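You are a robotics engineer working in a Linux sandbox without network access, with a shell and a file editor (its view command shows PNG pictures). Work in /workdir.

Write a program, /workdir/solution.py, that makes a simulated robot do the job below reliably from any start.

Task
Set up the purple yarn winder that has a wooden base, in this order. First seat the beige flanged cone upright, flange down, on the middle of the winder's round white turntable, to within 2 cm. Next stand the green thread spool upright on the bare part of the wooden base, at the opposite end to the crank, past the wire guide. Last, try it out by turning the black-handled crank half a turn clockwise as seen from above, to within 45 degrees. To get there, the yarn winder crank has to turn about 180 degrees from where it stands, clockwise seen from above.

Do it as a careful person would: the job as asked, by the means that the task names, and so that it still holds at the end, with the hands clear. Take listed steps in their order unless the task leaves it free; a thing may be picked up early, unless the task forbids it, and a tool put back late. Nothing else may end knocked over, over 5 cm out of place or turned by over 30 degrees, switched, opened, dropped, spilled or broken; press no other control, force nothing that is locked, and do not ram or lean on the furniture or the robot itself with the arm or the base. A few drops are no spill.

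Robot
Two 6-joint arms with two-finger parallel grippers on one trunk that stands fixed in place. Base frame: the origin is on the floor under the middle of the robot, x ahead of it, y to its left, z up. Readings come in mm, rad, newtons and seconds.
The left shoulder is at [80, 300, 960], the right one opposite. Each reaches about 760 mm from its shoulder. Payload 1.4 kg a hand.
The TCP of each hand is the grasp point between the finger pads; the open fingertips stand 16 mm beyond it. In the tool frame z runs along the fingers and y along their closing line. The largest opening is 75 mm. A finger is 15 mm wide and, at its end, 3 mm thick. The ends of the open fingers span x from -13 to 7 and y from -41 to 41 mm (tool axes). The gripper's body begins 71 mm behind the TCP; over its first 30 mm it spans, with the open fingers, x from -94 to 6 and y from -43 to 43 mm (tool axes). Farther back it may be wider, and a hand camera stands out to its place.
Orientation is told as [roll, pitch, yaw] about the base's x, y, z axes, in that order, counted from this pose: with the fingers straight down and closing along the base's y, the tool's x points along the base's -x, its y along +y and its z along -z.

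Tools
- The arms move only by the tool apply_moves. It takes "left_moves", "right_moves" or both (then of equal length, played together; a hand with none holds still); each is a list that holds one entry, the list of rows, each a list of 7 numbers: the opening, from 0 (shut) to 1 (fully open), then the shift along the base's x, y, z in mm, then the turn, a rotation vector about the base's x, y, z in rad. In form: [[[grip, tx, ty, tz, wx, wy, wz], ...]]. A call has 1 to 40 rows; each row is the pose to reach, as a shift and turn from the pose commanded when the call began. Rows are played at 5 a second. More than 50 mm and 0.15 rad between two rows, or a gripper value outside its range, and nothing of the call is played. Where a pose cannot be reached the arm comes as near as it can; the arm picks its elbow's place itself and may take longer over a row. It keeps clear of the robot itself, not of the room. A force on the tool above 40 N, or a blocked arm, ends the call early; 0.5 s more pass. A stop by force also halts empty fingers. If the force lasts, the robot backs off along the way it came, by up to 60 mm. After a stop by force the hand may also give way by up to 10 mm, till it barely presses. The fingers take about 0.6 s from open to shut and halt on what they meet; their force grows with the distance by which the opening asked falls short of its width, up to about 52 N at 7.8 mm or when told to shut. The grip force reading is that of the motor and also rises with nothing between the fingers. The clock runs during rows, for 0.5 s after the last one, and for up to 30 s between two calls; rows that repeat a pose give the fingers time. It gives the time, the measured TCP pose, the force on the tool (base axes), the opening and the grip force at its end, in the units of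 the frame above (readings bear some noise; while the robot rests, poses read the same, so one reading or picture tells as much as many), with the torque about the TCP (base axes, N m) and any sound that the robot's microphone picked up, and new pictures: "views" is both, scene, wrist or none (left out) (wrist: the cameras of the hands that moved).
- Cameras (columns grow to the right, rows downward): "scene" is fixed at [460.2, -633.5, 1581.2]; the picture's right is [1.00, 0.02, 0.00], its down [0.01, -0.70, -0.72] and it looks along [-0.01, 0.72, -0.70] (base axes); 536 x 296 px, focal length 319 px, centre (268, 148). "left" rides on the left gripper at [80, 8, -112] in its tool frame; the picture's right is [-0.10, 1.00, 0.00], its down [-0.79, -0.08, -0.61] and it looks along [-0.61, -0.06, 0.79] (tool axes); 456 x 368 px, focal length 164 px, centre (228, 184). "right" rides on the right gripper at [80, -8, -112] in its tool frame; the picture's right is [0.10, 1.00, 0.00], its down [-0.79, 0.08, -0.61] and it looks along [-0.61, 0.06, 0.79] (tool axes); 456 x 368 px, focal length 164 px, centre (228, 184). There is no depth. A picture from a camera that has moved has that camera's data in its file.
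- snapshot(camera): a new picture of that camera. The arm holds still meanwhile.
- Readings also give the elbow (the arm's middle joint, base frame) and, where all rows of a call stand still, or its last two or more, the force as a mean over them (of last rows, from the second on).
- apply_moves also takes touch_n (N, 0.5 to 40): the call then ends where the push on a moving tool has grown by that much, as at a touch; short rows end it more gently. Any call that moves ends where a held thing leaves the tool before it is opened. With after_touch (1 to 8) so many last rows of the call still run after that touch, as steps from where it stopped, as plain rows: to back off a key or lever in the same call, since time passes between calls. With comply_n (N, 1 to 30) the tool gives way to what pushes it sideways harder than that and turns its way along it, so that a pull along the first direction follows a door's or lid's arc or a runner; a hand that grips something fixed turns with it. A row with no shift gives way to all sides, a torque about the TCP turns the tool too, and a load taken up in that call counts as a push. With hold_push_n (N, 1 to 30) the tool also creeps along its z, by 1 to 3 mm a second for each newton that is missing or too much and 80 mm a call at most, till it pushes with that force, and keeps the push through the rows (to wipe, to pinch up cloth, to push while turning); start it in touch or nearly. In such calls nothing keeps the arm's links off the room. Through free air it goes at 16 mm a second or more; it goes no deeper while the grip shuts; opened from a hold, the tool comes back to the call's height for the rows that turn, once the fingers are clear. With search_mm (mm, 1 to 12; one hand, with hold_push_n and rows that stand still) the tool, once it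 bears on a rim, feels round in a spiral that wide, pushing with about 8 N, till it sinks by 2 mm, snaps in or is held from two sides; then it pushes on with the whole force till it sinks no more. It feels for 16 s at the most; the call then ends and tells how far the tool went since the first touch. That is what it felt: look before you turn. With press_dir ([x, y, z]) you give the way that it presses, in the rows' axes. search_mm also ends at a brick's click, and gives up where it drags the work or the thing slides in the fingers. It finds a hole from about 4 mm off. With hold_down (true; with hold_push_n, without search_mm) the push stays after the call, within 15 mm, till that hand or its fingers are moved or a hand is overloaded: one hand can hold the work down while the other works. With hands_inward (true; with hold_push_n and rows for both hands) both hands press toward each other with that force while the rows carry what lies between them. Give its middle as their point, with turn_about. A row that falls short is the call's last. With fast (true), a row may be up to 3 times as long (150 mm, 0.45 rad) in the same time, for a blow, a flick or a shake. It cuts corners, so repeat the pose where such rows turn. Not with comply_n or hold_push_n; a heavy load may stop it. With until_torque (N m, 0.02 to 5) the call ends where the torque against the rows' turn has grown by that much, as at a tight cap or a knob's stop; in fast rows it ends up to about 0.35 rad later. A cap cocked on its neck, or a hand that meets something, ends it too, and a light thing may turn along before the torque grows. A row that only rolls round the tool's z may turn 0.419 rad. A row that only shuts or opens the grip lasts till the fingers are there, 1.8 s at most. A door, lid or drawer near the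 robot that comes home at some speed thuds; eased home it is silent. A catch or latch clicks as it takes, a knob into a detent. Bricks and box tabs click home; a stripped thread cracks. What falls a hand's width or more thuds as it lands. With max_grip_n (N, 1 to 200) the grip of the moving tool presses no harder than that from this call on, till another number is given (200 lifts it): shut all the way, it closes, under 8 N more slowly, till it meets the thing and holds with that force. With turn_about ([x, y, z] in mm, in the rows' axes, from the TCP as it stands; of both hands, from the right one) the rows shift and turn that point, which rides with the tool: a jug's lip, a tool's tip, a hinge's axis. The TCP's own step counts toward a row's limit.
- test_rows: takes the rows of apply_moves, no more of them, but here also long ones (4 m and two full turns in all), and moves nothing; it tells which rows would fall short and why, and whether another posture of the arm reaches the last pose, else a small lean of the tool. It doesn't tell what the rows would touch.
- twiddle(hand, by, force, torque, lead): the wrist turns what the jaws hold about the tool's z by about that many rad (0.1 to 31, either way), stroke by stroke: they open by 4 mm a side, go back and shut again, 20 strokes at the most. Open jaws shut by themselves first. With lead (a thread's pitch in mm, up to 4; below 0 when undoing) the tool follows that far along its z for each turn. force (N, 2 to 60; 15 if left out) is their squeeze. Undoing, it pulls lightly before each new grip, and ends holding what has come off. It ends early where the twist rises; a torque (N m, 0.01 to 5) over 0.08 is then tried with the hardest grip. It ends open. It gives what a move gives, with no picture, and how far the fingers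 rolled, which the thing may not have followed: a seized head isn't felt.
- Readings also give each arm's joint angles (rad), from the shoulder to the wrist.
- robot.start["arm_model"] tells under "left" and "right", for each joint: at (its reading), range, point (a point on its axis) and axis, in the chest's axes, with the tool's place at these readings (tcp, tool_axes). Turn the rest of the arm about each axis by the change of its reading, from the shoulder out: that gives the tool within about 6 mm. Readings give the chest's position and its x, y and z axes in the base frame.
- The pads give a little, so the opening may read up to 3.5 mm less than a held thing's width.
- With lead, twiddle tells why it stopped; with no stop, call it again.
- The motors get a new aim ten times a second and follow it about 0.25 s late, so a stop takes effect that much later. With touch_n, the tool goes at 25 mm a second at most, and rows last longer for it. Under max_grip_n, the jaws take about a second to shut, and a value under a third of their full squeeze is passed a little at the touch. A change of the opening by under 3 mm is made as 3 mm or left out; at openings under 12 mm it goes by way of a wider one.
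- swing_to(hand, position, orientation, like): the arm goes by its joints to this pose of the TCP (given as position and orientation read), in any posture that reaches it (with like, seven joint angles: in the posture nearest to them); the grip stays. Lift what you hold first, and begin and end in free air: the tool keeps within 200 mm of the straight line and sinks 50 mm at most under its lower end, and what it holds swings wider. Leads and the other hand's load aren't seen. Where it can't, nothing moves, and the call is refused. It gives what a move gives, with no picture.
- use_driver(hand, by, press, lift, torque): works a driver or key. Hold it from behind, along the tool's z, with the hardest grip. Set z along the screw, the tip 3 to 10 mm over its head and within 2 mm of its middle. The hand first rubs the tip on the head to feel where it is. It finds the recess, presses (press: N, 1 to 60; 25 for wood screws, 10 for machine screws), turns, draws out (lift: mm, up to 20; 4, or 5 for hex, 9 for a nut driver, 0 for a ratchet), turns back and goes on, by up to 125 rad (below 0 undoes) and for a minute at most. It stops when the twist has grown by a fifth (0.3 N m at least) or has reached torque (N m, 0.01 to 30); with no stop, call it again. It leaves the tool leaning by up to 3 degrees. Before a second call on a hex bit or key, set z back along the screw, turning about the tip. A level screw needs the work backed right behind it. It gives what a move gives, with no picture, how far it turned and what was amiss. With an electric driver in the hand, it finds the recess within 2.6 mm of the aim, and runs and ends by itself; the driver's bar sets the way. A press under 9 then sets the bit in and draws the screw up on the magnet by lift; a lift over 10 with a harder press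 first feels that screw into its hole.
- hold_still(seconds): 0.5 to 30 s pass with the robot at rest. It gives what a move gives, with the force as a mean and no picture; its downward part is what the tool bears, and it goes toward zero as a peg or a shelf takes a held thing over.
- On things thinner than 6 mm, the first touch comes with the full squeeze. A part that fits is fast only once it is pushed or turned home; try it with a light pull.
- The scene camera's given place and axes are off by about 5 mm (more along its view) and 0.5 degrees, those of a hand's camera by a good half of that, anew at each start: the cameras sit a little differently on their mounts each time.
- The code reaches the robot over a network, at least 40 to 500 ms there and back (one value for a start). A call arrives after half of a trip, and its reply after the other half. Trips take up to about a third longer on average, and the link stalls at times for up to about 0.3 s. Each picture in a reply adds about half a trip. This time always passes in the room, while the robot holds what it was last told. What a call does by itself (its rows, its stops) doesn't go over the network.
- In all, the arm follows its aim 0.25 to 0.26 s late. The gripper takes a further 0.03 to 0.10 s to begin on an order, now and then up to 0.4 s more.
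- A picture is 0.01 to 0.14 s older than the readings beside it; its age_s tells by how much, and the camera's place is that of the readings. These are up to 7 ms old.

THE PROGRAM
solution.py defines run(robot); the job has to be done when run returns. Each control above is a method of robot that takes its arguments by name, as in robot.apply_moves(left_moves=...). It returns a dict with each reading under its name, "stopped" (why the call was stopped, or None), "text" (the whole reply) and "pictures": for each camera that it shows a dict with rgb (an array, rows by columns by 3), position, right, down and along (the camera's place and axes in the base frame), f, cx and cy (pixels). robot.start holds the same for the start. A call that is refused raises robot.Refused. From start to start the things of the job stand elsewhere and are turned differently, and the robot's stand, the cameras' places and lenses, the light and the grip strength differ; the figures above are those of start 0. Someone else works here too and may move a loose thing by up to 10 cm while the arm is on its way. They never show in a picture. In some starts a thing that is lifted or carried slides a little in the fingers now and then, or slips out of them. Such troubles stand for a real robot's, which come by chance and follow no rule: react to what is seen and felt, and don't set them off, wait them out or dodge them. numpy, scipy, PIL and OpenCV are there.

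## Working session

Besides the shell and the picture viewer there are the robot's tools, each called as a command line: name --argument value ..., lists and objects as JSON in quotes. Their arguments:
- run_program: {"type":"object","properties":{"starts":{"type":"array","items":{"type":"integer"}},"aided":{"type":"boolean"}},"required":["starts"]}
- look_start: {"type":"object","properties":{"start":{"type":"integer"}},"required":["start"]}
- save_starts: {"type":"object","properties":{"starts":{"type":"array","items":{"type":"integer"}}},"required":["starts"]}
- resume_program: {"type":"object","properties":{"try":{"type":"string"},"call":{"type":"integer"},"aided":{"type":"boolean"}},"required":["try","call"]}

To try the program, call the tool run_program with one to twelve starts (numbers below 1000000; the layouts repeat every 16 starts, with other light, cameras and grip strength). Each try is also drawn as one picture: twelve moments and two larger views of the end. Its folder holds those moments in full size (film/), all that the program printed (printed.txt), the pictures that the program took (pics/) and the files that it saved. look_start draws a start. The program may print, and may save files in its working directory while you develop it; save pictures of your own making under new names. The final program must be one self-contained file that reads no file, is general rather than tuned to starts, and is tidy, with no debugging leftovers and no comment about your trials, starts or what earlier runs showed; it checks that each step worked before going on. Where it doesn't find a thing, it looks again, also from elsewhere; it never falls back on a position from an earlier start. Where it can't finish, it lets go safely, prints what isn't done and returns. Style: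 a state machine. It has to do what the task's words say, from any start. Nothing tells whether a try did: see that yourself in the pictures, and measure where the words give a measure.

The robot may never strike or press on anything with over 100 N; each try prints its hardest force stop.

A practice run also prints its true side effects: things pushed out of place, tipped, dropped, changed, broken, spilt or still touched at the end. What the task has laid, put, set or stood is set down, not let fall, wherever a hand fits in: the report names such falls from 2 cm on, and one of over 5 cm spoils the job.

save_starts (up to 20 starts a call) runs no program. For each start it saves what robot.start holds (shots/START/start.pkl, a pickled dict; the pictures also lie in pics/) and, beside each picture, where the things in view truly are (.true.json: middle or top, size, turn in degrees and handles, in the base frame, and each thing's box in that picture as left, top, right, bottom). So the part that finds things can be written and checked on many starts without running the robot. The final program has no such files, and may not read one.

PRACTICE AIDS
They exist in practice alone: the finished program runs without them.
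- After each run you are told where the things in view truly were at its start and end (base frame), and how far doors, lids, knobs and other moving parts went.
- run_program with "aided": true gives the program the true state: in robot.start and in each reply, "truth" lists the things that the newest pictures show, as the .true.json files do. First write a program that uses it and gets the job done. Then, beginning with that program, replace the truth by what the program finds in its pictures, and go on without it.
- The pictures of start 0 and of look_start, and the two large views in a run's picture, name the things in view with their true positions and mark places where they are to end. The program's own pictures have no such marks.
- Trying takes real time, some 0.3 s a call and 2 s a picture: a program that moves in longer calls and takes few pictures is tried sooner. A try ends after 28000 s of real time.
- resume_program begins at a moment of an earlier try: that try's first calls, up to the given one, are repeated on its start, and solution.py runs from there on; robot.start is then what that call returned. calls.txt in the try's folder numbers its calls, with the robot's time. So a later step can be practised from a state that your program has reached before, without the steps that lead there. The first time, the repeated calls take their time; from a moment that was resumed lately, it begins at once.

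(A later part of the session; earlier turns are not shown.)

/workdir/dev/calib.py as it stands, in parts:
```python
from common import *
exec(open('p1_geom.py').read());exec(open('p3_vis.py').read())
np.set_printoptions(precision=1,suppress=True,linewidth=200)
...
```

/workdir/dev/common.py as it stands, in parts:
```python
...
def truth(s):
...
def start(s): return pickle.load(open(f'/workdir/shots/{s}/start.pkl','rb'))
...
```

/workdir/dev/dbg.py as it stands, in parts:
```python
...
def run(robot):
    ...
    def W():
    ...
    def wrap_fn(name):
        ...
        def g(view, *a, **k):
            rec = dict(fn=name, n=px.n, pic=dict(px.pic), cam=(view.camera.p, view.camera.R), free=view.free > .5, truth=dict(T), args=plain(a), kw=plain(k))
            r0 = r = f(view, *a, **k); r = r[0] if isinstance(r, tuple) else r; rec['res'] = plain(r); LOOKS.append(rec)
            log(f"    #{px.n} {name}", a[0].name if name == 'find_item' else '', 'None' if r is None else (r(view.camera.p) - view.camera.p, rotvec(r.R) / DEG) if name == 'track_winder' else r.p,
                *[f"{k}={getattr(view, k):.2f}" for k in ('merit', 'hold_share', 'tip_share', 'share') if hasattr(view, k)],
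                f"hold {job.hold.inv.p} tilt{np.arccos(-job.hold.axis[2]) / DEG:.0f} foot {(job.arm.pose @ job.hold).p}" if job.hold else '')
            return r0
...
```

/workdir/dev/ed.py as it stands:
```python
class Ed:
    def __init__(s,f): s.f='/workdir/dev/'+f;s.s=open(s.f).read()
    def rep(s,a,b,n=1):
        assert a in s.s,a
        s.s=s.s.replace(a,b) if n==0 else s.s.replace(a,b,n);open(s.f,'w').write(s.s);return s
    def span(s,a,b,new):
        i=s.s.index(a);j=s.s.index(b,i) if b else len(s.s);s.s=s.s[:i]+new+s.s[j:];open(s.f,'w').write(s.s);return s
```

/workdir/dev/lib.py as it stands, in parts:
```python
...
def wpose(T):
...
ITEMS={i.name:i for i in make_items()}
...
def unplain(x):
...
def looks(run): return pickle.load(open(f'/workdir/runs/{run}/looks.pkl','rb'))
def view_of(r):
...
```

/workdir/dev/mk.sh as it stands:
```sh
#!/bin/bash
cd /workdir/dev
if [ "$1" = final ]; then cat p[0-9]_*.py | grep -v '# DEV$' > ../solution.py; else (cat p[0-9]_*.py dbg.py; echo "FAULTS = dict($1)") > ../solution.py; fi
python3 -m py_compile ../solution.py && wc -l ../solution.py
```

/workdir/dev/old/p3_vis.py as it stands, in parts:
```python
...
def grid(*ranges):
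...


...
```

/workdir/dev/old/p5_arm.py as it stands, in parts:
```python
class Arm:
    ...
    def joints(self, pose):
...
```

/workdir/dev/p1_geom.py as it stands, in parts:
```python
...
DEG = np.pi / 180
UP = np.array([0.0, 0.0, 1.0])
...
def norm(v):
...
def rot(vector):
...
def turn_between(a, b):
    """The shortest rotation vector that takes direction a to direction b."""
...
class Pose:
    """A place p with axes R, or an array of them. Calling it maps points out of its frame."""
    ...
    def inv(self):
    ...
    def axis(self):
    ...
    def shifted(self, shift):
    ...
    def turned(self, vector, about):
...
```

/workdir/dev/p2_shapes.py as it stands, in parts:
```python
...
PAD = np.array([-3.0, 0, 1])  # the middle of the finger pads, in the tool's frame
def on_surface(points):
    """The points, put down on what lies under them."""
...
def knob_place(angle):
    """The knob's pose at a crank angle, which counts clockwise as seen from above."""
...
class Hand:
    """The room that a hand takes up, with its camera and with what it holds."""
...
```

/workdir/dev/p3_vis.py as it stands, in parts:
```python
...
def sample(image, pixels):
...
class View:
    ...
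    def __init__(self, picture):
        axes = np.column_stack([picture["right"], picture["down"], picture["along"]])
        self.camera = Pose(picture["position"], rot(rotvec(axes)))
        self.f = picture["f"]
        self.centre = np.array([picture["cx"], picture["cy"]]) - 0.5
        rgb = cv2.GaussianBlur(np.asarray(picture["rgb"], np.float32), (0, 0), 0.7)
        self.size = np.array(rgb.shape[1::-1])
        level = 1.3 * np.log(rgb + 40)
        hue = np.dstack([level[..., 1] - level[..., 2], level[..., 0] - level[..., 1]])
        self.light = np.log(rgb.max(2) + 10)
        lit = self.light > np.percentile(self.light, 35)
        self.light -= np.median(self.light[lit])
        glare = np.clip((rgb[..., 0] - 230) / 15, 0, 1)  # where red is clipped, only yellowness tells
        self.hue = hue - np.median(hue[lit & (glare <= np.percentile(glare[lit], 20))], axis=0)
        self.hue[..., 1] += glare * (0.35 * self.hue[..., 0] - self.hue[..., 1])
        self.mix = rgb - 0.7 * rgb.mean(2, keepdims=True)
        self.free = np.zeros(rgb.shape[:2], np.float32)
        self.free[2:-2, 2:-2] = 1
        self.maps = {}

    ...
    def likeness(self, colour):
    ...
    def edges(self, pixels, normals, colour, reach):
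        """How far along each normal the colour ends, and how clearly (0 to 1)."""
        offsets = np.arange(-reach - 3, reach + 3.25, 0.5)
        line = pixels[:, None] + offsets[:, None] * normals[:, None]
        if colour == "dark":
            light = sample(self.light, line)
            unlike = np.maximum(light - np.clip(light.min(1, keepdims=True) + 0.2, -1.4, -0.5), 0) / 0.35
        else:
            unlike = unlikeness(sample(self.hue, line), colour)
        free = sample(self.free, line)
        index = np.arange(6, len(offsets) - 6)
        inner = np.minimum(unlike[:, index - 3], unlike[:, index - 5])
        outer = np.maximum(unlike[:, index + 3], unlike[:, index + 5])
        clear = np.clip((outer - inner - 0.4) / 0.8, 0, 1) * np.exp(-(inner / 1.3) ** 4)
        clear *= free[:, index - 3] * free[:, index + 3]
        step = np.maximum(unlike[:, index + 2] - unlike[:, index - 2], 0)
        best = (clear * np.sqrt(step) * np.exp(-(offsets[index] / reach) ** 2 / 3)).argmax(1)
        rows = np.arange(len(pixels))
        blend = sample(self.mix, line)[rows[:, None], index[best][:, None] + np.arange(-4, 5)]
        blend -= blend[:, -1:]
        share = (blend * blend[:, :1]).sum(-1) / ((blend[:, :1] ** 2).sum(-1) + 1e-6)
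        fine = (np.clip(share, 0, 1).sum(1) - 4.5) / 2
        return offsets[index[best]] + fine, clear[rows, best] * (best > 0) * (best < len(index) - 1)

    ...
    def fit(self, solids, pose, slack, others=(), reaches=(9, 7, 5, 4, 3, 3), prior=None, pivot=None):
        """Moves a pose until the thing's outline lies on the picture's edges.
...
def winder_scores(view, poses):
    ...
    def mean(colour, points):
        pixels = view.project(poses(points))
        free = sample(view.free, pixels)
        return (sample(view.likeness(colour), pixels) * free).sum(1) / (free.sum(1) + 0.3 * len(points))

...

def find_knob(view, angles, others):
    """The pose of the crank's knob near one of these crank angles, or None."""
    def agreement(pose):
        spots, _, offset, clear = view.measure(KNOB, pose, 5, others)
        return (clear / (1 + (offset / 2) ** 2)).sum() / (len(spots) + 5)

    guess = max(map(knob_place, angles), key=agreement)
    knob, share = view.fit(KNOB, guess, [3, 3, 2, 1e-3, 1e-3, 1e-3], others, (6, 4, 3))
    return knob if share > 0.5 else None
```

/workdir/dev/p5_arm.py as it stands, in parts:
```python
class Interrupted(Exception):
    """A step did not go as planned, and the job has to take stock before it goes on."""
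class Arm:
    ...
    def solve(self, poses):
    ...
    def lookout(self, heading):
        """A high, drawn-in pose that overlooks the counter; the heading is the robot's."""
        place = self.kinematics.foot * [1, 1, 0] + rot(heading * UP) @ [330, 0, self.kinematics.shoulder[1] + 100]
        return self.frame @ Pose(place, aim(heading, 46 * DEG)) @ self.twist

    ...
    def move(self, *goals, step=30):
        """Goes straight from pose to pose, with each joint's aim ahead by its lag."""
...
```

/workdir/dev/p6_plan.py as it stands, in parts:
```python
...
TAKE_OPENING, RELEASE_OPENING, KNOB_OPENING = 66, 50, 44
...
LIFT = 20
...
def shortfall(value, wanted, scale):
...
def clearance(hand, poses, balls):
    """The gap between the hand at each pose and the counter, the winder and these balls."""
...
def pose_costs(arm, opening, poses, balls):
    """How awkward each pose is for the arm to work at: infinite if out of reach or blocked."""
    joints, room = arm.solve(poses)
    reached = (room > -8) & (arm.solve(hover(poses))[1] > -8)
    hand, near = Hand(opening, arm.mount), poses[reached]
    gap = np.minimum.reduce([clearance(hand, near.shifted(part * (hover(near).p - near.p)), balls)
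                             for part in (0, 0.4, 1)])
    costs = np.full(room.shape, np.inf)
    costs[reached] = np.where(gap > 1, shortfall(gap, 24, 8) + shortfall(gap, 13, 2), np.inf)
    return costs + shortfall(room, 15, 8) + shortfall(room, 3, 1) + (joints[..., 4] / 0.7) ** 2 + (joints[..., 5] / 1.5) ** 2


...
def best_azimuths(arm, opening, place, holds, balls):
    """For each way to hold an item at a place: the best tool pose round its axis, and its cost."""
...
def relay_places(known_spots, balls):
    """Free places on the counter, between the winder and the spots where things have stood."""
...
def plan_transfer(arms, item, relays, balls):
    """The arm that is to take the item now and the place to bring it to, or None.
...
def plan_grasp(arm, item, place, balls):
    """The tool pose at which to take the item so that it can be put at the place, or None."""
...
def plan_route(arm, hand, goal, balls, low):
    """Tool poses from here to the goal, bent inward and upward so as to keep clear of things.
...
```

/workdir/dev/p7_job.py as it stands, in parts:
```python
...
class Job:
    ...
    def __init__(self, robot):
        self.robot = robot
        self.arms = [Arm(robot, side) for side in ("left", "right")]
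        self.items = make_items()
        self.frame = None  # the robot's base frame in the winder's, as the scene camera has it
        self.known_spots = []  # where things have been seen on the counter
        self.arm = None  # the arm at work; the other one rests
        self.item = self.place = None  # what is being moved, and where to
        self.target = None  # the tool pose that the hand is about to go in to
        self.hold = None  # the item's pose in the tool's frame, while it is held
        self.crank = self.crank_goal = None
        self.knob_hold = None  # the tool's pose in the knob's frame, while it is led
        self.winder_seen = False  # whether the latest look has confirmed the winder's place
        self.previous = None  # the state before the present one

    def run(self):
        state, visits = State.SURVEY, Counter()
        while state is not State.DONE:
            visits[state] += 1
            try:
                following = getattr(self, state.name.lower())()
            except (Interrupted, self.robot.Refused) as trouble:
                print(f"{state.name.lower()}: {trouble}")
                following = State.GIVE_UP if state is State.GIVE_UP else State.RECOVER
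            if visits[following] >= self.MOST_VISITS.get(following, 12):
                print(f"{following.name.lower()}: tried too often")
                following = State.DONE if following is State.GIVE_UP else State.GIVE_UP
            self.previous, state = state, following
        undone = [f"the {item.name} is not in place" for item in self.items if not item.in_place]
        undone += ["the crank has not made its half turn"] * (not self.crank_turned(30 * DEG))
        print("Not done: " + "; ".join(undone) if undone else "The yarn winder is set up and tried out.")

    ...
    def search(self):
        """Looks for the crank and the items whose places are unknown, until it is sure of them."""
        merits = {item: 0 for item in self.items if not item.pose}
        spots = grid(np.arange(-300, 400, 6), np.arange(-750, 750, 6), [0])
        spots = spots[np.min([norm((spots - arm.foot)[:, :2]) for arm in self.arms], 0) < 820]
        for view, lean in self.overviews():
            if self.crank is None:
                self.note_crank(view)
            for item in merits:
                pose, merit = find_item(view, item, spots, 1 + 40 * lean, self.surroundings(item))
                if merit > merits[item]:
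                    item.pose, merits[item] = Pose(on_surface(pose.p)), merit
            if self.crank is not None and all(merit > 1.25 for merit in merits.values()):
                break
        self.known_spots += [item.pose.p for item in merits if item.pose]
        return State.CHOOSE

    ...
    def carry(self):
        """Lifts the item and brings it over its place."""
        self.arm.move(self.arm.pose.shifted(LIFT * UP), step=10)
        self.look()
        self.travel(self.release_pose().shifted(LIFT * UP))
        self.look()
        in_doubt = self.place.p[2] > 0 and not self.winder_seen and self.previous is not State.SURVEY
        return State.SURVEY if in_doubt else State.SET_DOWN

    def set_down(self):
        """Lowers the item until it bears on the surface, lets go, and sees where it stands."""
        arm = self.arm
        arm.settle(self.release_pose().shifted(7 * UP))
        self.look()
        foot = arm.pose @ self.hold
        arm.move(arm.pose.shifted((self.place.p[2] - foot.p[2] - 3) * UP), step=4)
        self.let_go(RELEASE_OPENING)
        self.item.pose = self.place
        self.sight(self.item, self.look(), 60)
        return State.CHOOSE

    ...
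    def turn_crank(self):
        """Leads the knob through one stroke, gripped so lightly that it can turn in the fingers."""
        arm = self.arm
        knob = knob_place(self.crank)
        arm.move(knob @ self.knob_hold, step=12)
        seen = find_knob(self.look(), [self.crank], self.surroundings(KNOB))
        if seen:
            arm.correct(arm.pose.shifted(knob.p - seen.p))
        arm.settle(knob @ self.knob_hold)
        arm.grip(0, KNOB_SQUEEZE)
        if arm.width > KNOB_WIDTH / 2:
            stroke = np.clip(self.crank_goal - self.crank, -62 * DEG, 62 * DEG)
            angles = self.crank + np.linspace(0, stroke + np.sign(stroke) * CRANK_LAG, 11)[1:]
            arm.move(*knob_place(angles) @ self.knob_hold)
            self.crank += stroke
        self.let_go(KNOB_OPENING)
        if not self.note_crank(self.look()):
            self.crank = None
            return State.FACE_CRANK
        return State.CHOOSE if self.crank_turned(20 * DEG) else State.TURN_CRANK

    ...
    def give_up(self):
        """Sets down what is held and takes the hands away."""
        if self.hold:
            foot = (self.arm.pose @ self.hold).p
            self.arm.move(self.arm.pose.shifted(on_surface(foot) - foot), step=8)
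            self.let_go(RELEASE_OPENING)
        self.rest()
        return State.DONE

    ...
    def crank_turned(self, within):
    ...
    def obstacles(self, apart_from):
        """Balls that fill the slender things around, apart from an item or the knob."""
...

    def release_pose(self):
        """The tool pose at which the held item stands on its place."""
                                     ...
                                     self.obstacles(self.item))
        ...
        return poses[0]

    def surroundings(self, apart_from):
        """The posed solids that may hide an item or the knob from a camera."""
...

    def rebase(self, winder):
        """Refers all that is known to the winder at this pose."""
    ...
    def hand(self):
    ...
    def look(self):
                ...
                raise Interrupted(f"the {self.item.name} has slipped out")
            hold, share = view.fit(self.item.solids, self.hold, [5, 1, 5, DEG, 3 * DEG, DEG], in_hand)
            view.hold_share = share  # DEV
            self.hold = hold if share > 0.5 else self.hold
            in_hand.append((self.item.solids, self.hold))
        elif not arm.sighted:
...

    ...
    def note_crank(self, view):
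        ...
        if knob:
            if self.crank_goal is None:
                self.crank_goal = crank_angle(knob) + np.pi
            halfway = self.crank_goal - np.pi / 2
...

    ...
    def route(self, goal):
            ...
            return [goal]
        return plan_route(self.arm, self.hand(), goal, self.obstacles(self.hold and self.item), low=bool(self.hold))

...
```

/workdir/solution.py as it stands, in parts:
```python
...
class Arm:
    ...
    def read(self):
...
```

run_program --starts '[45,47]' --aided true

```text
start 45: the program ran to its end; ended at 385 s after 188 calls; force stops 0; side effects: spool tipped; spool was dropped, not set down; thread spool was let fall 6 cm into its place; picture: runs/015_start45/film.png
truly, at the start (base frame, mm): yarn cone middle [565.0, -249.0, 905.0], turned -152.0 degrees; yarn winder spindle top [655.0, 40.0, 938.0], turned 174.0 degrees; thread spool middle [661.0, -281.0, 898.0], turned 99.0 degrees; yarn winder's yarn stand top [642.0, -84.0, 886.0], turned 174.0 degrees; yarn winder crank middle [633.0, 138.0, 955.0], turned to -0.0 degrees (shut 0.0, open 360.0); tumble dryer start button middle [519.0, -317.0, 751.0], slid to -0.0 (shut 0.0, open 2.0); tumble dryer power button middle [529.0, -213.0, 751.0], slid to -0.0 (shut 0.0, open 2.0); tumble dryer program dial middle [536.0, -58.0, 767.0], turned to -0.0 degrees (shut 0.0, open 315.0); tumble dryer water tank middle [636.0, 117.0, 759.0], slid to 0.0 (shut 0.0, open 200.0); washing machine soap drawer middle [602.0, -526.0, 760.0], slid to 0.0 (shut 0.0, open 200.0); stain brush middle [593.0, -591.0, 887.0], turned -96.0 degrees; yarn winder middle [653.0, 25.0, 942.0], turned 174.0 degrees; yarn winder spindle middle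 [655.0, 40.0, 935.0], turned to -0.0 degrees (shut 0.0, open 360.0); flannel middle [769.0, 406.0, 873.0], its own corners [[918.0, 525.0, 873.0], [659.0, 554.0, 873.0], [627.0, 294.0, 873.0], [885.0, 264.0, 873.0]], 100% lying open; washing machine program dial middle [494.0, -696.0, 767.0], turned to -0.0 degrees (shut 0.0, open 315.0)
truly, at the end (base frame, mm): yarn cone middle [655.0, 40.0, 973.0], turned -140.0 degrees; yarn winder spindle top [655.0, 40.0, 938.0], turned 174.0 degrees; thread spool middle [583.0, -188.0, 884.0], turned 106.0 degrees; yarn winder's yarn stand top [642.0, -84.0, 886.0], turned 174.0 degrees; yarn winder crank middle [633.0, 138.0, 955.0], turned to -0.0 degrees (shut 0.0, open 360.0); stain brush middle [593.0, -591.0, 887.0], turned -96.0 degrees; tumble dryer start button middle [519.0, -317.0, 751.0], slid to -0.0 (shut 0.0, open 2.0); washing machine soap drawer middle [602.0, -526.0, 760.0], slid to 0.0 (shut 0.0, open 200.0); tumble dryer power button middle [529.0, -213.0, 751.0], slid to -0.0 (shut 0.0, open 2.0); sponge middle [578.0, -740.0, 887.0]; washing machine program dial middle [494.0, -696.0, 767.0], turned to -0.0 degrees (shut 0.0, open 315.0); flannel middle [769.0, 406.0, 873.0], its own corners [[918.0, 525.0, 873.0], [659.0, 554.0, 873.0], [627.0, 294.0, 873.0], [885.0, 264.0, 873.0]], 100% lying open
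truly, parts that move: yarn winder crank turns from 0 (shut) to 360 (open) degrees: -0 at the start, -0 to -0 on the way, -0 at the end; tumble dryer start button slides from 0 (shut) to 2 (open) mm: -0 at the start, -0 to -0 on the way, -0 at the end; tumble dryer power button slides from 0 (shut) to 2 (open) mm: -0 at the start, -0 to -0 on the way, -0 at the end; tumble dryer program dial turns from 0 (shut) to 315 (open) degrees: -0 at the start, -0 to -0 on the way, -0 at the end; tumble dryer water tank slides from 0 (shut) to 200 (open) mm: 0 at the start, 0 to 0 on the way, 0 at the end; washing machine soap drawer slides from 0 (shut) to 200 (open) mm: 0 at the start, 0 to 0 on the way, 0 at the end; yarn winder spindle turns from 0 (shut) to 360 (open) degrees: -0 at the start, -0 to -0 on the way, -0 at the end; washing machine program dial turns from 0 (shut) to 315 (open) degrees: -0 at the start, -0 to -0 on the way, -0 at the end
carry: injected drop
carry: injected drop
search: tried too often
Not done: the spool is not in place; the crank has not made its half turn
est [-0. 15. 68.]t0 None cr-0 calls 188 t 384.4

start 47: the program crashed; ended at 115 s after 66 calls; force stops 0; side effects: spool tipped; spool was dropped, not set down; picture: runs/015_start47/film.png
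truly, at the start (base frame, mm): yarn cone middle [666.0, -47.0, 912.0], turned -119.0 degrees; yarn winder spindle top [647.0, 190.0, 945.0], turned -176.0 degrees; thread spool middle [747.0, -250.0, 905.0], turned 166.0 degrees; yarn winder's yarn stand top [655.0, 66.0, 893.0], turned -176.0 degrees; yarn winder crank middle [610.0, 283.0, 962.0], turned to -0.0 degrees (shut 0.0, open 360.0); tumble dryer start button middle [570.0, -183.0, 758.0], slid to -0.0 (shut 0.0, open 2.0); tumble dryer water tank middle [617.0, 264.0, 766.0], slid to 0.0 (shut 0.0, open 200.0); yarn winder middle [648.0, 175.0, 949.0], turned -176.0 degrees; yarn winder spindle middle [647.0, 190.0, 942.0], turned to -0.0 degrees (shut 0.0, open 360.0); tumble dryer program dial middle [546.0, 76.0, 774.0], turned to -0.0 degrees (shut 0.0, open 315.0); tumble dryer power button middle [564.0, -79.0, 758.0], slid to -0.0 (shut 0.0, open 2.0); washing machine soap drawer middle [686.0, -376.0, 767.0], slid to 0.0 (shut 0.0, open 200.0); stain brush middle [687.0, -441.0, 894.0], turned -86.0 degrees; washing machine program dial middle [606.0, -562.0, 774.0], turned to -0.0 degrees (shut 0.0, open 315.0); flannel middle [702.0, 570.0, 880.0], its own corners [[829.0, 712.0, 880.0], [569.0, 699.0, 880.0], [579.0, 437.0, 880.0], [839.0, 449.0, 880.0]], 100% lying open; sponge middle [697.0, -591.0, 893.0]
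truly, at the end (base frame, mm): yarn cone middle [646.0, 191.0, 980.0], turned -119.0 degrees; yarn winder spindle top [647.0, 190.0, 945.0], turned -176.0 degrees; thread spool middle [987.0, -138.0, 891.0], turned 147.0 degrees; yarn winder's yarn stand top [655.0, 66.0, 893.0], turned -176.0 degrees; yarn winder crank middle [610.0, 283.0, 962.0], turned to -0.0 degrees (shut 0.0, open 360.0); yarn winder spindle middle [647.0, 190.0, 942.0], turned to -0.0 degrees (shut 0.0, open 360.0); yarn winder middle [648.0, 175.0, 949.0], turned -176.0 degrees; flannel middle [702.0, 570.0, 880.0], its own corners [[829.0, 712.0, 880.0], [569.0, 699.0, 880.0], [579.0, 437.0, 880.0], [839.0, 449.0, 880.0]], 100% lying open; stain brush middle [687.0, -441.0, 894.0], turned -86.0 degrees; hand steamer middle [1020.0, -190.0, 1011.0], turned -86.0 degrees
truly, parts that move: yarn winder crank turns from 0 (shut) to 360 (open) degrees: -0 at the start, -0 to -0 on the way, -0 at the end; tumble dryer start button slides from 0 (shut) to 2 (open) mm: -0 at the start, -0 to -0 on the way, -0 at the end; tumble dryer water tank slides from 0 (shut) to 200 (open) mm: 0 at the start, 0 to 0 on the way, 0 at the end; yarn winder spindle turns from 0 (shut) to 360 (open) degrees: -0 at the start, -0 to -0 on the way, -0 at the end; tumble dryer program dial turns from 0 (shut) to 315 (open) degrees: -0 at the start, -0 to -0 on the way, -0 at the end; tumble dryer power button slides from 0 (shut) to 2 (open) mm: -0 at the start, -0 to -0 on the way, -0 at the end; washing machine soap drawer slides from 0 (shut) to 200 (open) mm: 0 at the start, 0 to 0 on the way, 0 at the end; washing machine program dial turns from 0 (shut) to 315 (open) degrees: -0 at the start, -0 to -0 on the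 way, -0 at the end
carry: injected drop
est [ 1. 14. 68.]t0 None cr-0 calls 66 t 114.1
Traceback (most recent call last):
  File "solution.py", line 1255, in run
    try: job.run()
         ~~~~~~~^^
  File "solution.py", line 842, in run
    following = getattr(self, state.name.lower())()
  File "solution.py", line 1219, in g
    log(name.upper()); r = f(); log('  ->', r.name, est(), tru()); return r
                           ~^^
  File "solution.py", line 880, in search
    item.pose, merits[item] = Pose(on_surface(pose.p)), merit
                                              ^^^^^^
AttributeError: 'NoneType' object has no attribute 'p'
```

```bash
cd /workdir/runs; S='s/array//g; s/ +/ /g; s/hold_share.*foot/foot/; s/ F\[.*//'; for s in 45 47; do grep -B1 -A9 'FAULT' 015_start$s/dbg.txt | sed -E "$S" | cut -c1-125; done
```

```text
 #18 35.1 right rows5 at [ -66.4 -254.9 76.4] h23 t38 w25.9
FAULT coneR drop
 #19 37.7 right rows3 at [ -66.1 -256.1 76.6] h22 t38 w45.1
 #20 39.6 right rows5 at [ -89.7 -263.3 129.7] h23 t37 w45.1
RECOVER
 #21 41.0 right rows2 at [ -90.5 -263.4 128.7] h23 t37 w30.0
 #22 42.3 right rows2 at [ -90.6 -263.3 128.7] h23 t37 w10.6
 #23 43.6 right rows2 at [ -91.3 -263.1 126.2] h23 t37 w0.2
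 #24 45.3 right rows2 at [ -91.4 -263.2 126.2] h23 t37 w65.5
 #25 47.8 right rows8 at [-121.9 -276.6 198.7] h23 t36 w65.5
 #26 track_winder (([-2.9, -6.1, 0.1]), ([-0.4, 0.1, -0.1])) share=0.94 
--
 #41 83.6 left rows13 at [ 9.2 -48.9 152.1] h-33 t62 w25.0
FAULT coneG shift
 #42 track_winder None foot [-19.8 19.1 99.3]
 #43 86.2 left rows3 at [-12.4 17.3 138.4] h-32 t63 w25.0
 #44 track_winder None foot [-5.3 13.1 85.7]
 -> SURVEY [ -57. -250. 0.]t0 [ 45. -306. 0.]t0 cr-0 TRUE [ 10. -71. 87.]t2 [ 38. -304. 0.]t0 cr-0.0 W[653. 25. 870.]
SURVEY
 #45 find_winder [-39.9 70.3 -0.4] share=0.26 hold [-6. 5.3 52.7] tilt62 foot [-5.3 13.1 85.7]
 -> CARRY [ -48. -317. 0.]t0 [ 47. -383. 0.]t0 cr-0 TRUE [ 10. -71. 87.]t2 [ 38. -304. 0.]t0 cr-0.0 W[653. 25. 870.]
CARRY
 #46 89.3 left rows3 at [ 16.7 -50. 144.7] h-37 t62 w25.0
--
 #74 141.6 right rows8 at [ 11.1 -194.3 79.5] h25 t53 w25.9
FAULT spoolG drop
 #75 143.7 right rows3 at [ 11.2 -194.8 79.7] h25 t53 w45.1
 #76 145.6 right rows5 at [ -18.6 -202.8 126.3] h25 t52 w45.1
RECOVER
 #77 146.9 right rows2 at [ -19.2 -203.2 125.6] h25 t52 w33.1
 #78 148.2 right rows2 at [ -19.7 -202.4 125.6] h25 t52 w12.2
 #79 149.5 right rows2 at [ -19.7 -202.3 125.3] h25 t52 w0.0
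 #80 151.2 right rows2 at [ -19.7 -202.2 125.2] h25 t52 w66.0
 #81 153.8 right rows8 at [ -58.9 -219.5 187. ] h25 t51 w66.0
 #82 track_winder (([-3.4, -4.2, 0.2]), ([-0.1, 0.1, 0. ])) share=0.96 
 #21 40.6 left rows11 at [ 26.6 -44.8 144.9] h-36 t55 w25.5
FAULT coneG shift
 #22 track_winder None foot [-5.5 25.6 97.7]
 #23 42.6 left rows3 at [ -7.4 18.3 138.3] h-36 t56 w25.5
 #24 track_winder None foot [-3.3 15. 91.1]
 -> SURVEY [ 8. -220. 0.]t0 [ 64. -431. 0.]t0 cr-0 TRUE [ 20. -72. 95.]t2 [ 72. -431. 0.]t0 cr-0.0 W[648. 175. 877.]
SURVEY
 #25 find_winder None share=0.50 hold [-4.1 3.6 47.2] tilt56 foot [-3.3 15. 91.1]
 #26 48.9 left rows21 at [-315. 257.7 164.6] h13 t42 w25.5
 #27 track_winder None foot [-321.2 255.8 117.5]
 #27 find_winder [-41.3 81.7 -12. ] foot [-321.2 255.8 117.5]
--
 #57 102.2 right rows15 at [ 12.5 -190. 86.9] h25 t57 w26.2
FAULT spoolG drop
 #58 104.6 right rows3 at [ 13. -191.8 87.6] h24 t57 w45.1
 #59 106.3 right rows5 at [ -16.3 -203.3 130.4] h25 t57 w45.1
RECOVER
 #60 107.5 right rows2 at [ -17.2 -201.7 132.4] h25 t57 w33.2
 #61 108.9 right rows2 at [ -16.2 -204.4 130.8] h25 t57 w12.2
 #62 110.1 right rows2 at [ -16.6 -203.3 130.8] h25 t57 w0.7
 #63 111.7 right rows2 at [ -16.5 -203.8 130.6] h25 t57 w66.5
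 #64 114.1 right rows8 at [ -56.2 -222. 187.7] h25 t56 w66.5
 #65 track_winder (([-1.7, -4.1, 0.8]), ([-0.1, 0.3, 0.2])) share=0.95 
```

```bash
cd /workdir/dev && python3 - <<'E'
from ed import Ed
v=Ed('p3_vis.py')
v.rep('''def find_knob(''','''def track_hold(view, item, hold, others):
    """The pose of a held item in the tool's frame, allowing for a slide or swing between the pads."""
    slack = [5, 1, 5, DEG, 5 * DEG, DEG]
    fits = [view.fit(item.solids, hold, slack, others)]
    if fits[0][1] < 0.85:
        for slide, swing in grid([-16, -8, 0, 8, 16], np.array([-30, -15, 0, 15, 30]) * DEG):
            guess = hold.shifted(slide * hold.axis).turned([0, swing, 0], PAD)
            pose, share = view.fit(item.solids, guess, slack, others)
            fits.append((pose, share - 0.05))
    pose, share = max(fits, key=lambda fit: fit[1])
    return pose if share > 0.55 else hold


def find_knob(''')
v.rep('''        self.free = np.zeros(rgb.shape[:2], np.float32)
        self.free[2:-2, 2:-2] = 1
''','''        self.in_frame = np.pad(np.ones_like(self.light[2:-2, 2:-2]), 2)
''').rep('self.free','self.in_frame',0).rep('view.free','view.in_frame',0)
v.rep('''        free = sample(self.in_frame, line)''','''        in_frame = sample(self.in_frame, line)''').rep('free[:, index - 3] * free[:, index + 3]','in_frame[:, index - 3] * in_frame[:, index + 3]')
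v.rep('''        free = sample(view.in_frame, pixels)
        return (sample(view.likeness(colour), pixels) * free).sum(1) / (free.sum(1) + 0.3 * len(points))''','''        shown = sample(view.in_frame, pixels)
        return (sample(view.likeness(colour), pixels) * shown).sum(1) / (shown.sum(1) + 0.3 * len(points))''')
e=Ed('p7_job.py')
e.rep('if merit > merits[item]:','if pose and merit > merits[item]:')
e.span('''            hold, share = view.fit(self.item.solids, self.hold''','''            in_hand.append(''','''            self.hold = track_hold(view, self.item, self.hold, in_hand)
''')
e.rep('''        self.arm.move(self.arm.pose.shifted(LIFT * UP), step=10)
''','''        self.arm.move(self.arm.pose.shifted(max(LIFT - self.carry_height(), 0) * UP), step=10)
''')
e.rep('''        foot = arm.pose @ self.hold
        arm.move(arm.pose.shifted((self.place.p[2] - foot.p[2] - 3) * UP), step=4)
''','''        height = (arm.pose @ self.hold).p[2] - self.place.p[2]
        arm.move(arm.pose.shifted(-(height + 3) * UP), step=4)
''')
e.rep('''            foot = (self.arm.pose @ self.hold).p
            self.arm.move(self.arm.pose.shifted(on_surface(foot) - foot), step=8)
''','''            self.arm.move(self.arm.pose.shifted(-self.carry_height() * UP), step=8)
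''')
e.span('''    def release_pose(self):''','''    def surroundings''','''    def carry_height(self):
        foot = (self.arm.pose @ self.hold).p
        return foot[2] - on_surface(foot)[2]

    def release_pose(self):
        """The tool pose at which the held item stands on its place.

        If it has come to sit too awkwardly in the fingers for that, it goes back where it stood.
        """
        for place in (self.place, self.item.pose):
            poses, costs = best_azimuths(self.arm, RELEASE_OPENING, place, self.hold.inv[None],
                                         self.obstacles(self.item))
            if np.isfinite(costs[0]):
                self.place = place
                return poses[0]
        raise Interrupted(f"the {self.item.name} cannot be set down as it is held")

''')
e.rep('''            if self.crank_goal is None:
''','''            if not self.crank_touched:
''').rep('''        self.crank = self.crank_goal = None
''','''        self.crank = self.crank_goal = None  # crank angles
        self.crank_touched = False
''').rep('''        arm = self.arm
        knob = knob_place(self.crank)
''','''        arm, knob = self.arm, knob_place(self.crank)
        self.crank_touched = True
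''').rep('''            self.crank += stroke
''','').rep('self.crank_turned(30 * DEG)','self.crank_turned(40 * DEG)')
e.rep('''        self.known_spots += [item.pose.p for item in merits if item.pose]
''','''        for item in merits:
            if item.pose:
                self.known_spots.append(item.pose.p)
            else:
                print(f"The {item.name} is not seen standing anywhere within reach.")
''')
p=Ed('p6_plan.py')
p.rep('np.where(gap > 1,','np.where(gap > -4,')
p.rep('''    return costs + shortfall(room, 15, 8) + shortfall(room, 3, 1) + (joints[..., 4] / 0.7) ** 2 + (joints[..., 5] / 1.5) ** 2''','''    wrist_strain = (joints[..., 4] / 0.7) ** 2 + (joints[..., 5] / 1.5) ** 2
    return costs + shortfall(room, 15, 8) + shortfall(room, 3, 1) + wrist_strain''')
Ed('p5_arm.py').rep('''        place = self.kinematics.foot * [1, 1, 0] + rot(heading * UP) @ [330, 0, self.kinematics.shoulder[1] + 100]
''','''        height = self.kinematics.shoulder[1] + 100
        place = self.kinematics.foot * [1, 1, 0] + rot(heading * UP) @ [330, 0, height]
''')
E
./mk.sh; cat > t_hold.py <<'E'
from lib import *
from multiprocessing import Pool
import time
def one(run):
    o=[];rng=np.random.default_rng(1);k=0
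    for r in looks(run):
        if r['fn']!='track_winder': continue
        oth=unplain(r['args'])[0]
        if len(oth)<2: continue
        tool=oth[0][1];hold=tool.inv@oth[1][1]
        if norm(hold.p)>70 or abs(oth[1][1].axis[2]-1)<1e-7: continue
        k+=1
        if k%3: continue
        item=ITEMS['cone' if len(oth[1][0])==2 else 'spool']
        v=view_of(r);v.camera=tool.inv@v.camera;H=[(oth[0][0],Pose())]
        for amp in (0,.5,1):
            g=hold.shifted(rng.uniform(-15,15)*amp*hold.axis+rng.uniform(-5,5,3)*amp*[1,0,1]).turned([0,rng.uniform(-30,30)*amp*DEG,0],PAD)
            t=time.time();h=track_hold(v,item,g,H)
            o.append((item.name=='spool',amp,norm(h.p-hold.p),norm(turn_between(h.axis,hold.axis))/DEG,time.time()-t))
    return o
R=np.array(sum(Pool(2).map(one,[p.split('/')[-2] for p in sorted(glob.glob('/workdir/runs/01[34]*/looks.pkl'))]),[]))
for s in (0,1):
    for a in (0,.5,1):
        X=R[(R[:,0]==s)&(R[:,1]==a)];print(s,a,len(X),'mm',np.percentile(X[:,2],[50,90,100]),'deg',np.percentile(X[:,3],[50,90,100]),'t',X[:,4].max().round(1))
E
python3 t_hold.py
```

```text
1283 ../solution.py
0 0 38 mm [0.  0.1 0.8] deg [0.1 0.1 0.4] t 0.9
0 0.5 38 mm [0.6 1.2 6.4] deg [ 0.4  1.1 21.5] t 0.7
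0 1 38 mm [0.5 1.6 3.7] deg [0.4 1.1 2.4] t 0.9
1 0 23 mm [0.2 0.5 0.6] deg [0.6 1.6 1.7] t 0.1
1 0.5 23 mm [1.7 2.7 3.6] deg [5.2 7.3 8.4] t 0.1
1 1 23 mm [ 2.   4.8 10.3] deg [ 6.9 11.1 14.9] t 1.1
```

```bash
cd /workdir/dev && sed -i 's/free=view.free > .5, //' dbg.py && ./mk.sh final && awk 'length>112{print FILENAME": "FNR": "length}' ../solution.py; grep -n -i -E 'DEV|dbg|debug|start [0-9]|trial' ../solution.py; python3 - <<'E'
import ast,collections,re
s=open('/workdir/solution.py').read();t=ast.parse(s)
st=collections.Counter();ld=collections.Counter()
for n in ast.walk(t):
    if isinstance(n,ast.Name): (st if isinstance(n.ctx,ast.Store) else ld)[n.id]+=1
    elif isinstance(n,ast.Attribute): (st if isinstance(n.ctx,ast.Store) else ld)[n.attr]+=1
    elif isinstance(n,(ast.FunctionDef,ast.ClassDef)): st[n.name]+=1
print([k for k in st if not ld[k]])
E
sed -n '/^class Job/,/def grasp/p' ../solution.py | head -75 | tail -50
```

```text
1192 ../solution.py
../solution.py: 1174: 116
['__init__', '__call__', '__matmul__', '__getitem__', 'survey', 'search', 'choose', 'approach', 'grasp', 'carry', 'set_down', 'face_crank', 'turn_crank', 'review', 'recover', 'give_up', '_']
            except (Interrupted, self.robot.Refused) as trouble:
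                print(f"{state.name.lower()}: {trouble}")
                following = State.GIVE_UP if state is State.GIVE_UP else State.RECOVER
            if visits[following] >= self.MOST_VISITS.get(following, 12):
                print(f"{following.name.lower()}: tried too often")
                following = State.DONE if following is State.GIVE_UP else State.GIVE_UP
            self.previous, state = state, following
        undone = [f"the {item.name} is not in place" for item in self.items if not item.in_place]
        undone += ["the crank has not made its half turn"] * (not self.crank_turned(40 * DEG))
        print("Not done: " + "; ".join(undone) if undone else "The yarn winder is set up and tried out.")

    # ---- states

    def survey(self):
        """Draws the arms up and finds the winder, which is the frame for all else."""
        if not self.frame:
            for arm in self.arms:
                arm.move(arm.pose.shifted(90 * UP), arm.lookout(arm.rest_heading))
        for view, lean in self.overviews():
            winder = find_winder(view, lean)
            if winder:
                self.rebase(winder.turned(turn_between(winder.axis, UP), view.camera.p))
                return State.CARRY if self.hold else State.SEARCH
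        print("The winder was not found.")
        return State.GIVE_UP

    def search(self):
        """Looks for the crank and the items whose places are unknown, until it is sure of them."""
        merits = {item: 0 for item in self.items if not item.pose}
        spots = grid(np.arange(-300, 400, 6), np.arange(-750, 750, 6), [0])
        spots = spots[np.min([norm((spots - arm.foot)[:, :2]) for arm in self.arms], 0) < 820]
        for view, lean in self.overviews():
            if self.crank is None:
                self.note_crank(view)
            for item in merits:
                pose, merit = find_item(view, item, spots, 1 + 40 * lean, self.surroundings(item))
                if pose and merit > merits[item]:
                    item.pose, merits[item] = Pose(on_surface(pose.p)), merit
            if self.crank is not None and all(merit > 1.25 for merit in merits.values()):
                break
        for item in merits:
            if item.pose:
                self.known_spots.append(item.pose.p)
            else:
                print(f"The {item.name} is not seen standing anywhere within reach.")
        return State.CHOOSE

    def choose(self):
        """Picks the first step of the task that is still to do."""
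        self.item = next((item for item in self.items if not item.in_place), None)
```

```bash
cd /workdir/runs && python3 - <<'P'
import re,glob,numpy as np
mer=[]
for d in sorted(glob.glob('0*/dbg.txt')):
    st='';last=None;seq=''
    for l in open(d):
        if re.match('^[A-Z_]+$',l): st=l.strip();seq+=st[0] if st!='CHOOSE' else '.'
        m=re.search(r'find_item (\w+) \[.*merit=([\d.]+)',l)
        if m and st!='SEARCH' and d>'012': mer.append((float(m[2]),m[1],st,d[:12]))
        m=re.search(r'TRUE \[(.*?)\]t\d+ \[(.*?)\]t',l)
        if m:
            P=np.array([m[1].replace('.',' ').split(),m[2].replace('.',' ').split()],float)
            if last is not None:
                mv=np.linalg.norm(P-last,axis=1)>12
                if mv.sum()>(st in('CARRY','SET_DOWN','GIVE_UP','RECOVER')): print(d[:12],seq,last[mv].tolist(),P[mv].tolist())
            last=P
print(len(mer),sorted(mer)[:8])
P
```

```text
012_start1/d SS.A [[-42.0, -340.0, 0.0]] [[-59.0, -263.0, 0.0]]
013_start17/ SS.AGCS.A [[-52.0, -241.0, 0.0]] [[-38.0, -300.0, 0.0]]
013_start27/ SS.AGCS.A [[-80.0, -202.0, 0.0]] [[-56.0, -284.0, 0.0]]
014_start30/ SS.SS.A [[-104.0, -298.0, 0.0]] [[-53.0, -368.0, 0.0]]
014_start31/ SS.SS.A [[4.0, -223.0, 0.0]] [[65.0, -243.0, 0.0]]
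014_start32/ SS.AGCS.SS.A [[-49.0, -202.0, 0.0]] [[-48.0, -291.0, 0.0]]
014_start36/ SS.SS.A [[-51.0, -385.0, 0.0]] [[-96.0, -468.0, 0.0]]
014_start39/ SS.AGCS.SS.AGCSCS.SS.A.AGCS [[-4.0, -114.0, 35.0]] [[-241.0, -341.0, 127.0]]
014_start40/ SS.AGCS.SS.AGCSCS.SS.A.AGCS [[-0.0, -114.0, 24.0]] [[-302.0, -368.0, 126.0]]
014_start41/ SS.AGCS [[-0.0, 11.0, 88.0]] [[-95.0, -268.0, 133.0]]
015_start47/ SS.AGCS [[20.0, -72.0, 95.0]] [[-254.0, 204.0, 125.0]]
262 [(0.98, 'cone', 'GRASP', '012_start7/d'), (1.05, 'cone', 'GRASP', '013_start18/'), (1.1, 'cone', 'APPROACH', '012_start7/d'), (1.1, 'cone', 'APPROACH', '013_start27/'), (1.14, 'cone', 'APPROACH', '013_start27/'), (1.15, 'cone', 'APPROACH', '012_start7/d'), (1.15, 'cone', 'APPROACH', '013_start27/'), (1.16, 'cone', 'APPROACH', '013_start27/')]
```

```bash
cd /workdir/dev && python3 - <<'E'
from ed import Ed
e=Ed('p7_job.py')
e.rep('''        return plan_route(self.arm, self.hand(), goal, self.obstacles(self.hold and self.item), low=bool(self.hold))''','''        balls = self.obstacles(self.hold and self.item)
        return plan_route(self.arm, self.hand(), goal, balls, low=bool(self.hold))''')
e.rep('''        for item in merits:
            if item.pose:
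                self.known_spots.append(item.pose.p)
            else:
''','''        for item, merit in merits.items():
            if merit > 1.1:
                self.known_spots.append(item.pose.p)
            elif not item.pose:
''')
E
cat > t_plan.py <<'E'
from lib import *
from multiprocessing import Pool
import types,sys
def setup(s):
    job=Job(types.SimpleNamespace(start=start(s)));T=truth(s);W=wpose(T);job.rebase(W);job.crank=0.
    for it,n in zip(job.items,('yarn cone','thread spool')):
        it.pose=Pose(W.inv(np.array(T[n]['centre']))*[1,1,0]);job.known_spots.append(it.pose.p)
    return job
def chain(job,it):
    o=[]
    for k in range(3):
        B=job.obstacles(it);pl=plan_transfer(job.arms,it,relay_places(job.known_spots,B),B)
        if not pl: return o+[('none',-99,-99)]
        a,place=pl;g=plan_grasp(a,it,place,B);r=best_azimuths(a,RELEASE_OPENING,place,(it.pose.inv@g)[None],B)[0]
        o.append((a.side[0],round(min(clearance(Hand(66,a.mount),g[None],B)[0],clearance(Hand(50,a.mount),r,B)[0])),round(min(a.solve(g)[1],a.solve(r)[1][0]))))
        it.pose=place;it.moves+=1
        if it.in_place: return o
    return o+[('loop',-99,-99)]
def one(k):
    rng=np.random.default_rng(k);job=setup(k%16);c,s=job.items
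    while 1:
        a=rng.uniform(0,7);p=c.pose.p+rng.uniform(60,100)*np.array([np.cos(a),np.sin(a),0])
        if p[1]<-192 and norm(p-s.pose.p)>50 and p[0]>-120: break
    c.pose=Pose(p);return k,p[:2].round(),s.pose.p[:2].round(),chain(job,c)
if __name__=='__main__':
    R=Pool(2).map(one,range(160))
    bad=[r for r in R if min(x[1] for x in r[3])<7 or min(x[2] for x in r[3])<1]
    print(len(bad),'of',len(R))
    for r in bad: print(*r)
E
time python3 t_plan.py
```

```text
0 of 160
real	3m18.030s
user	5m41.173s
sys	0m5.137s
```

```bash
cd /workdir/dev && ./mk.sh final && cp ../solution.py final_v1.py && tail -5 ../solution.py
```

```text
1193 ../solution.py
        self.arm.move(hover(self.arm.pose), step=12)


def run(robot):
    Job(robot).run()
```

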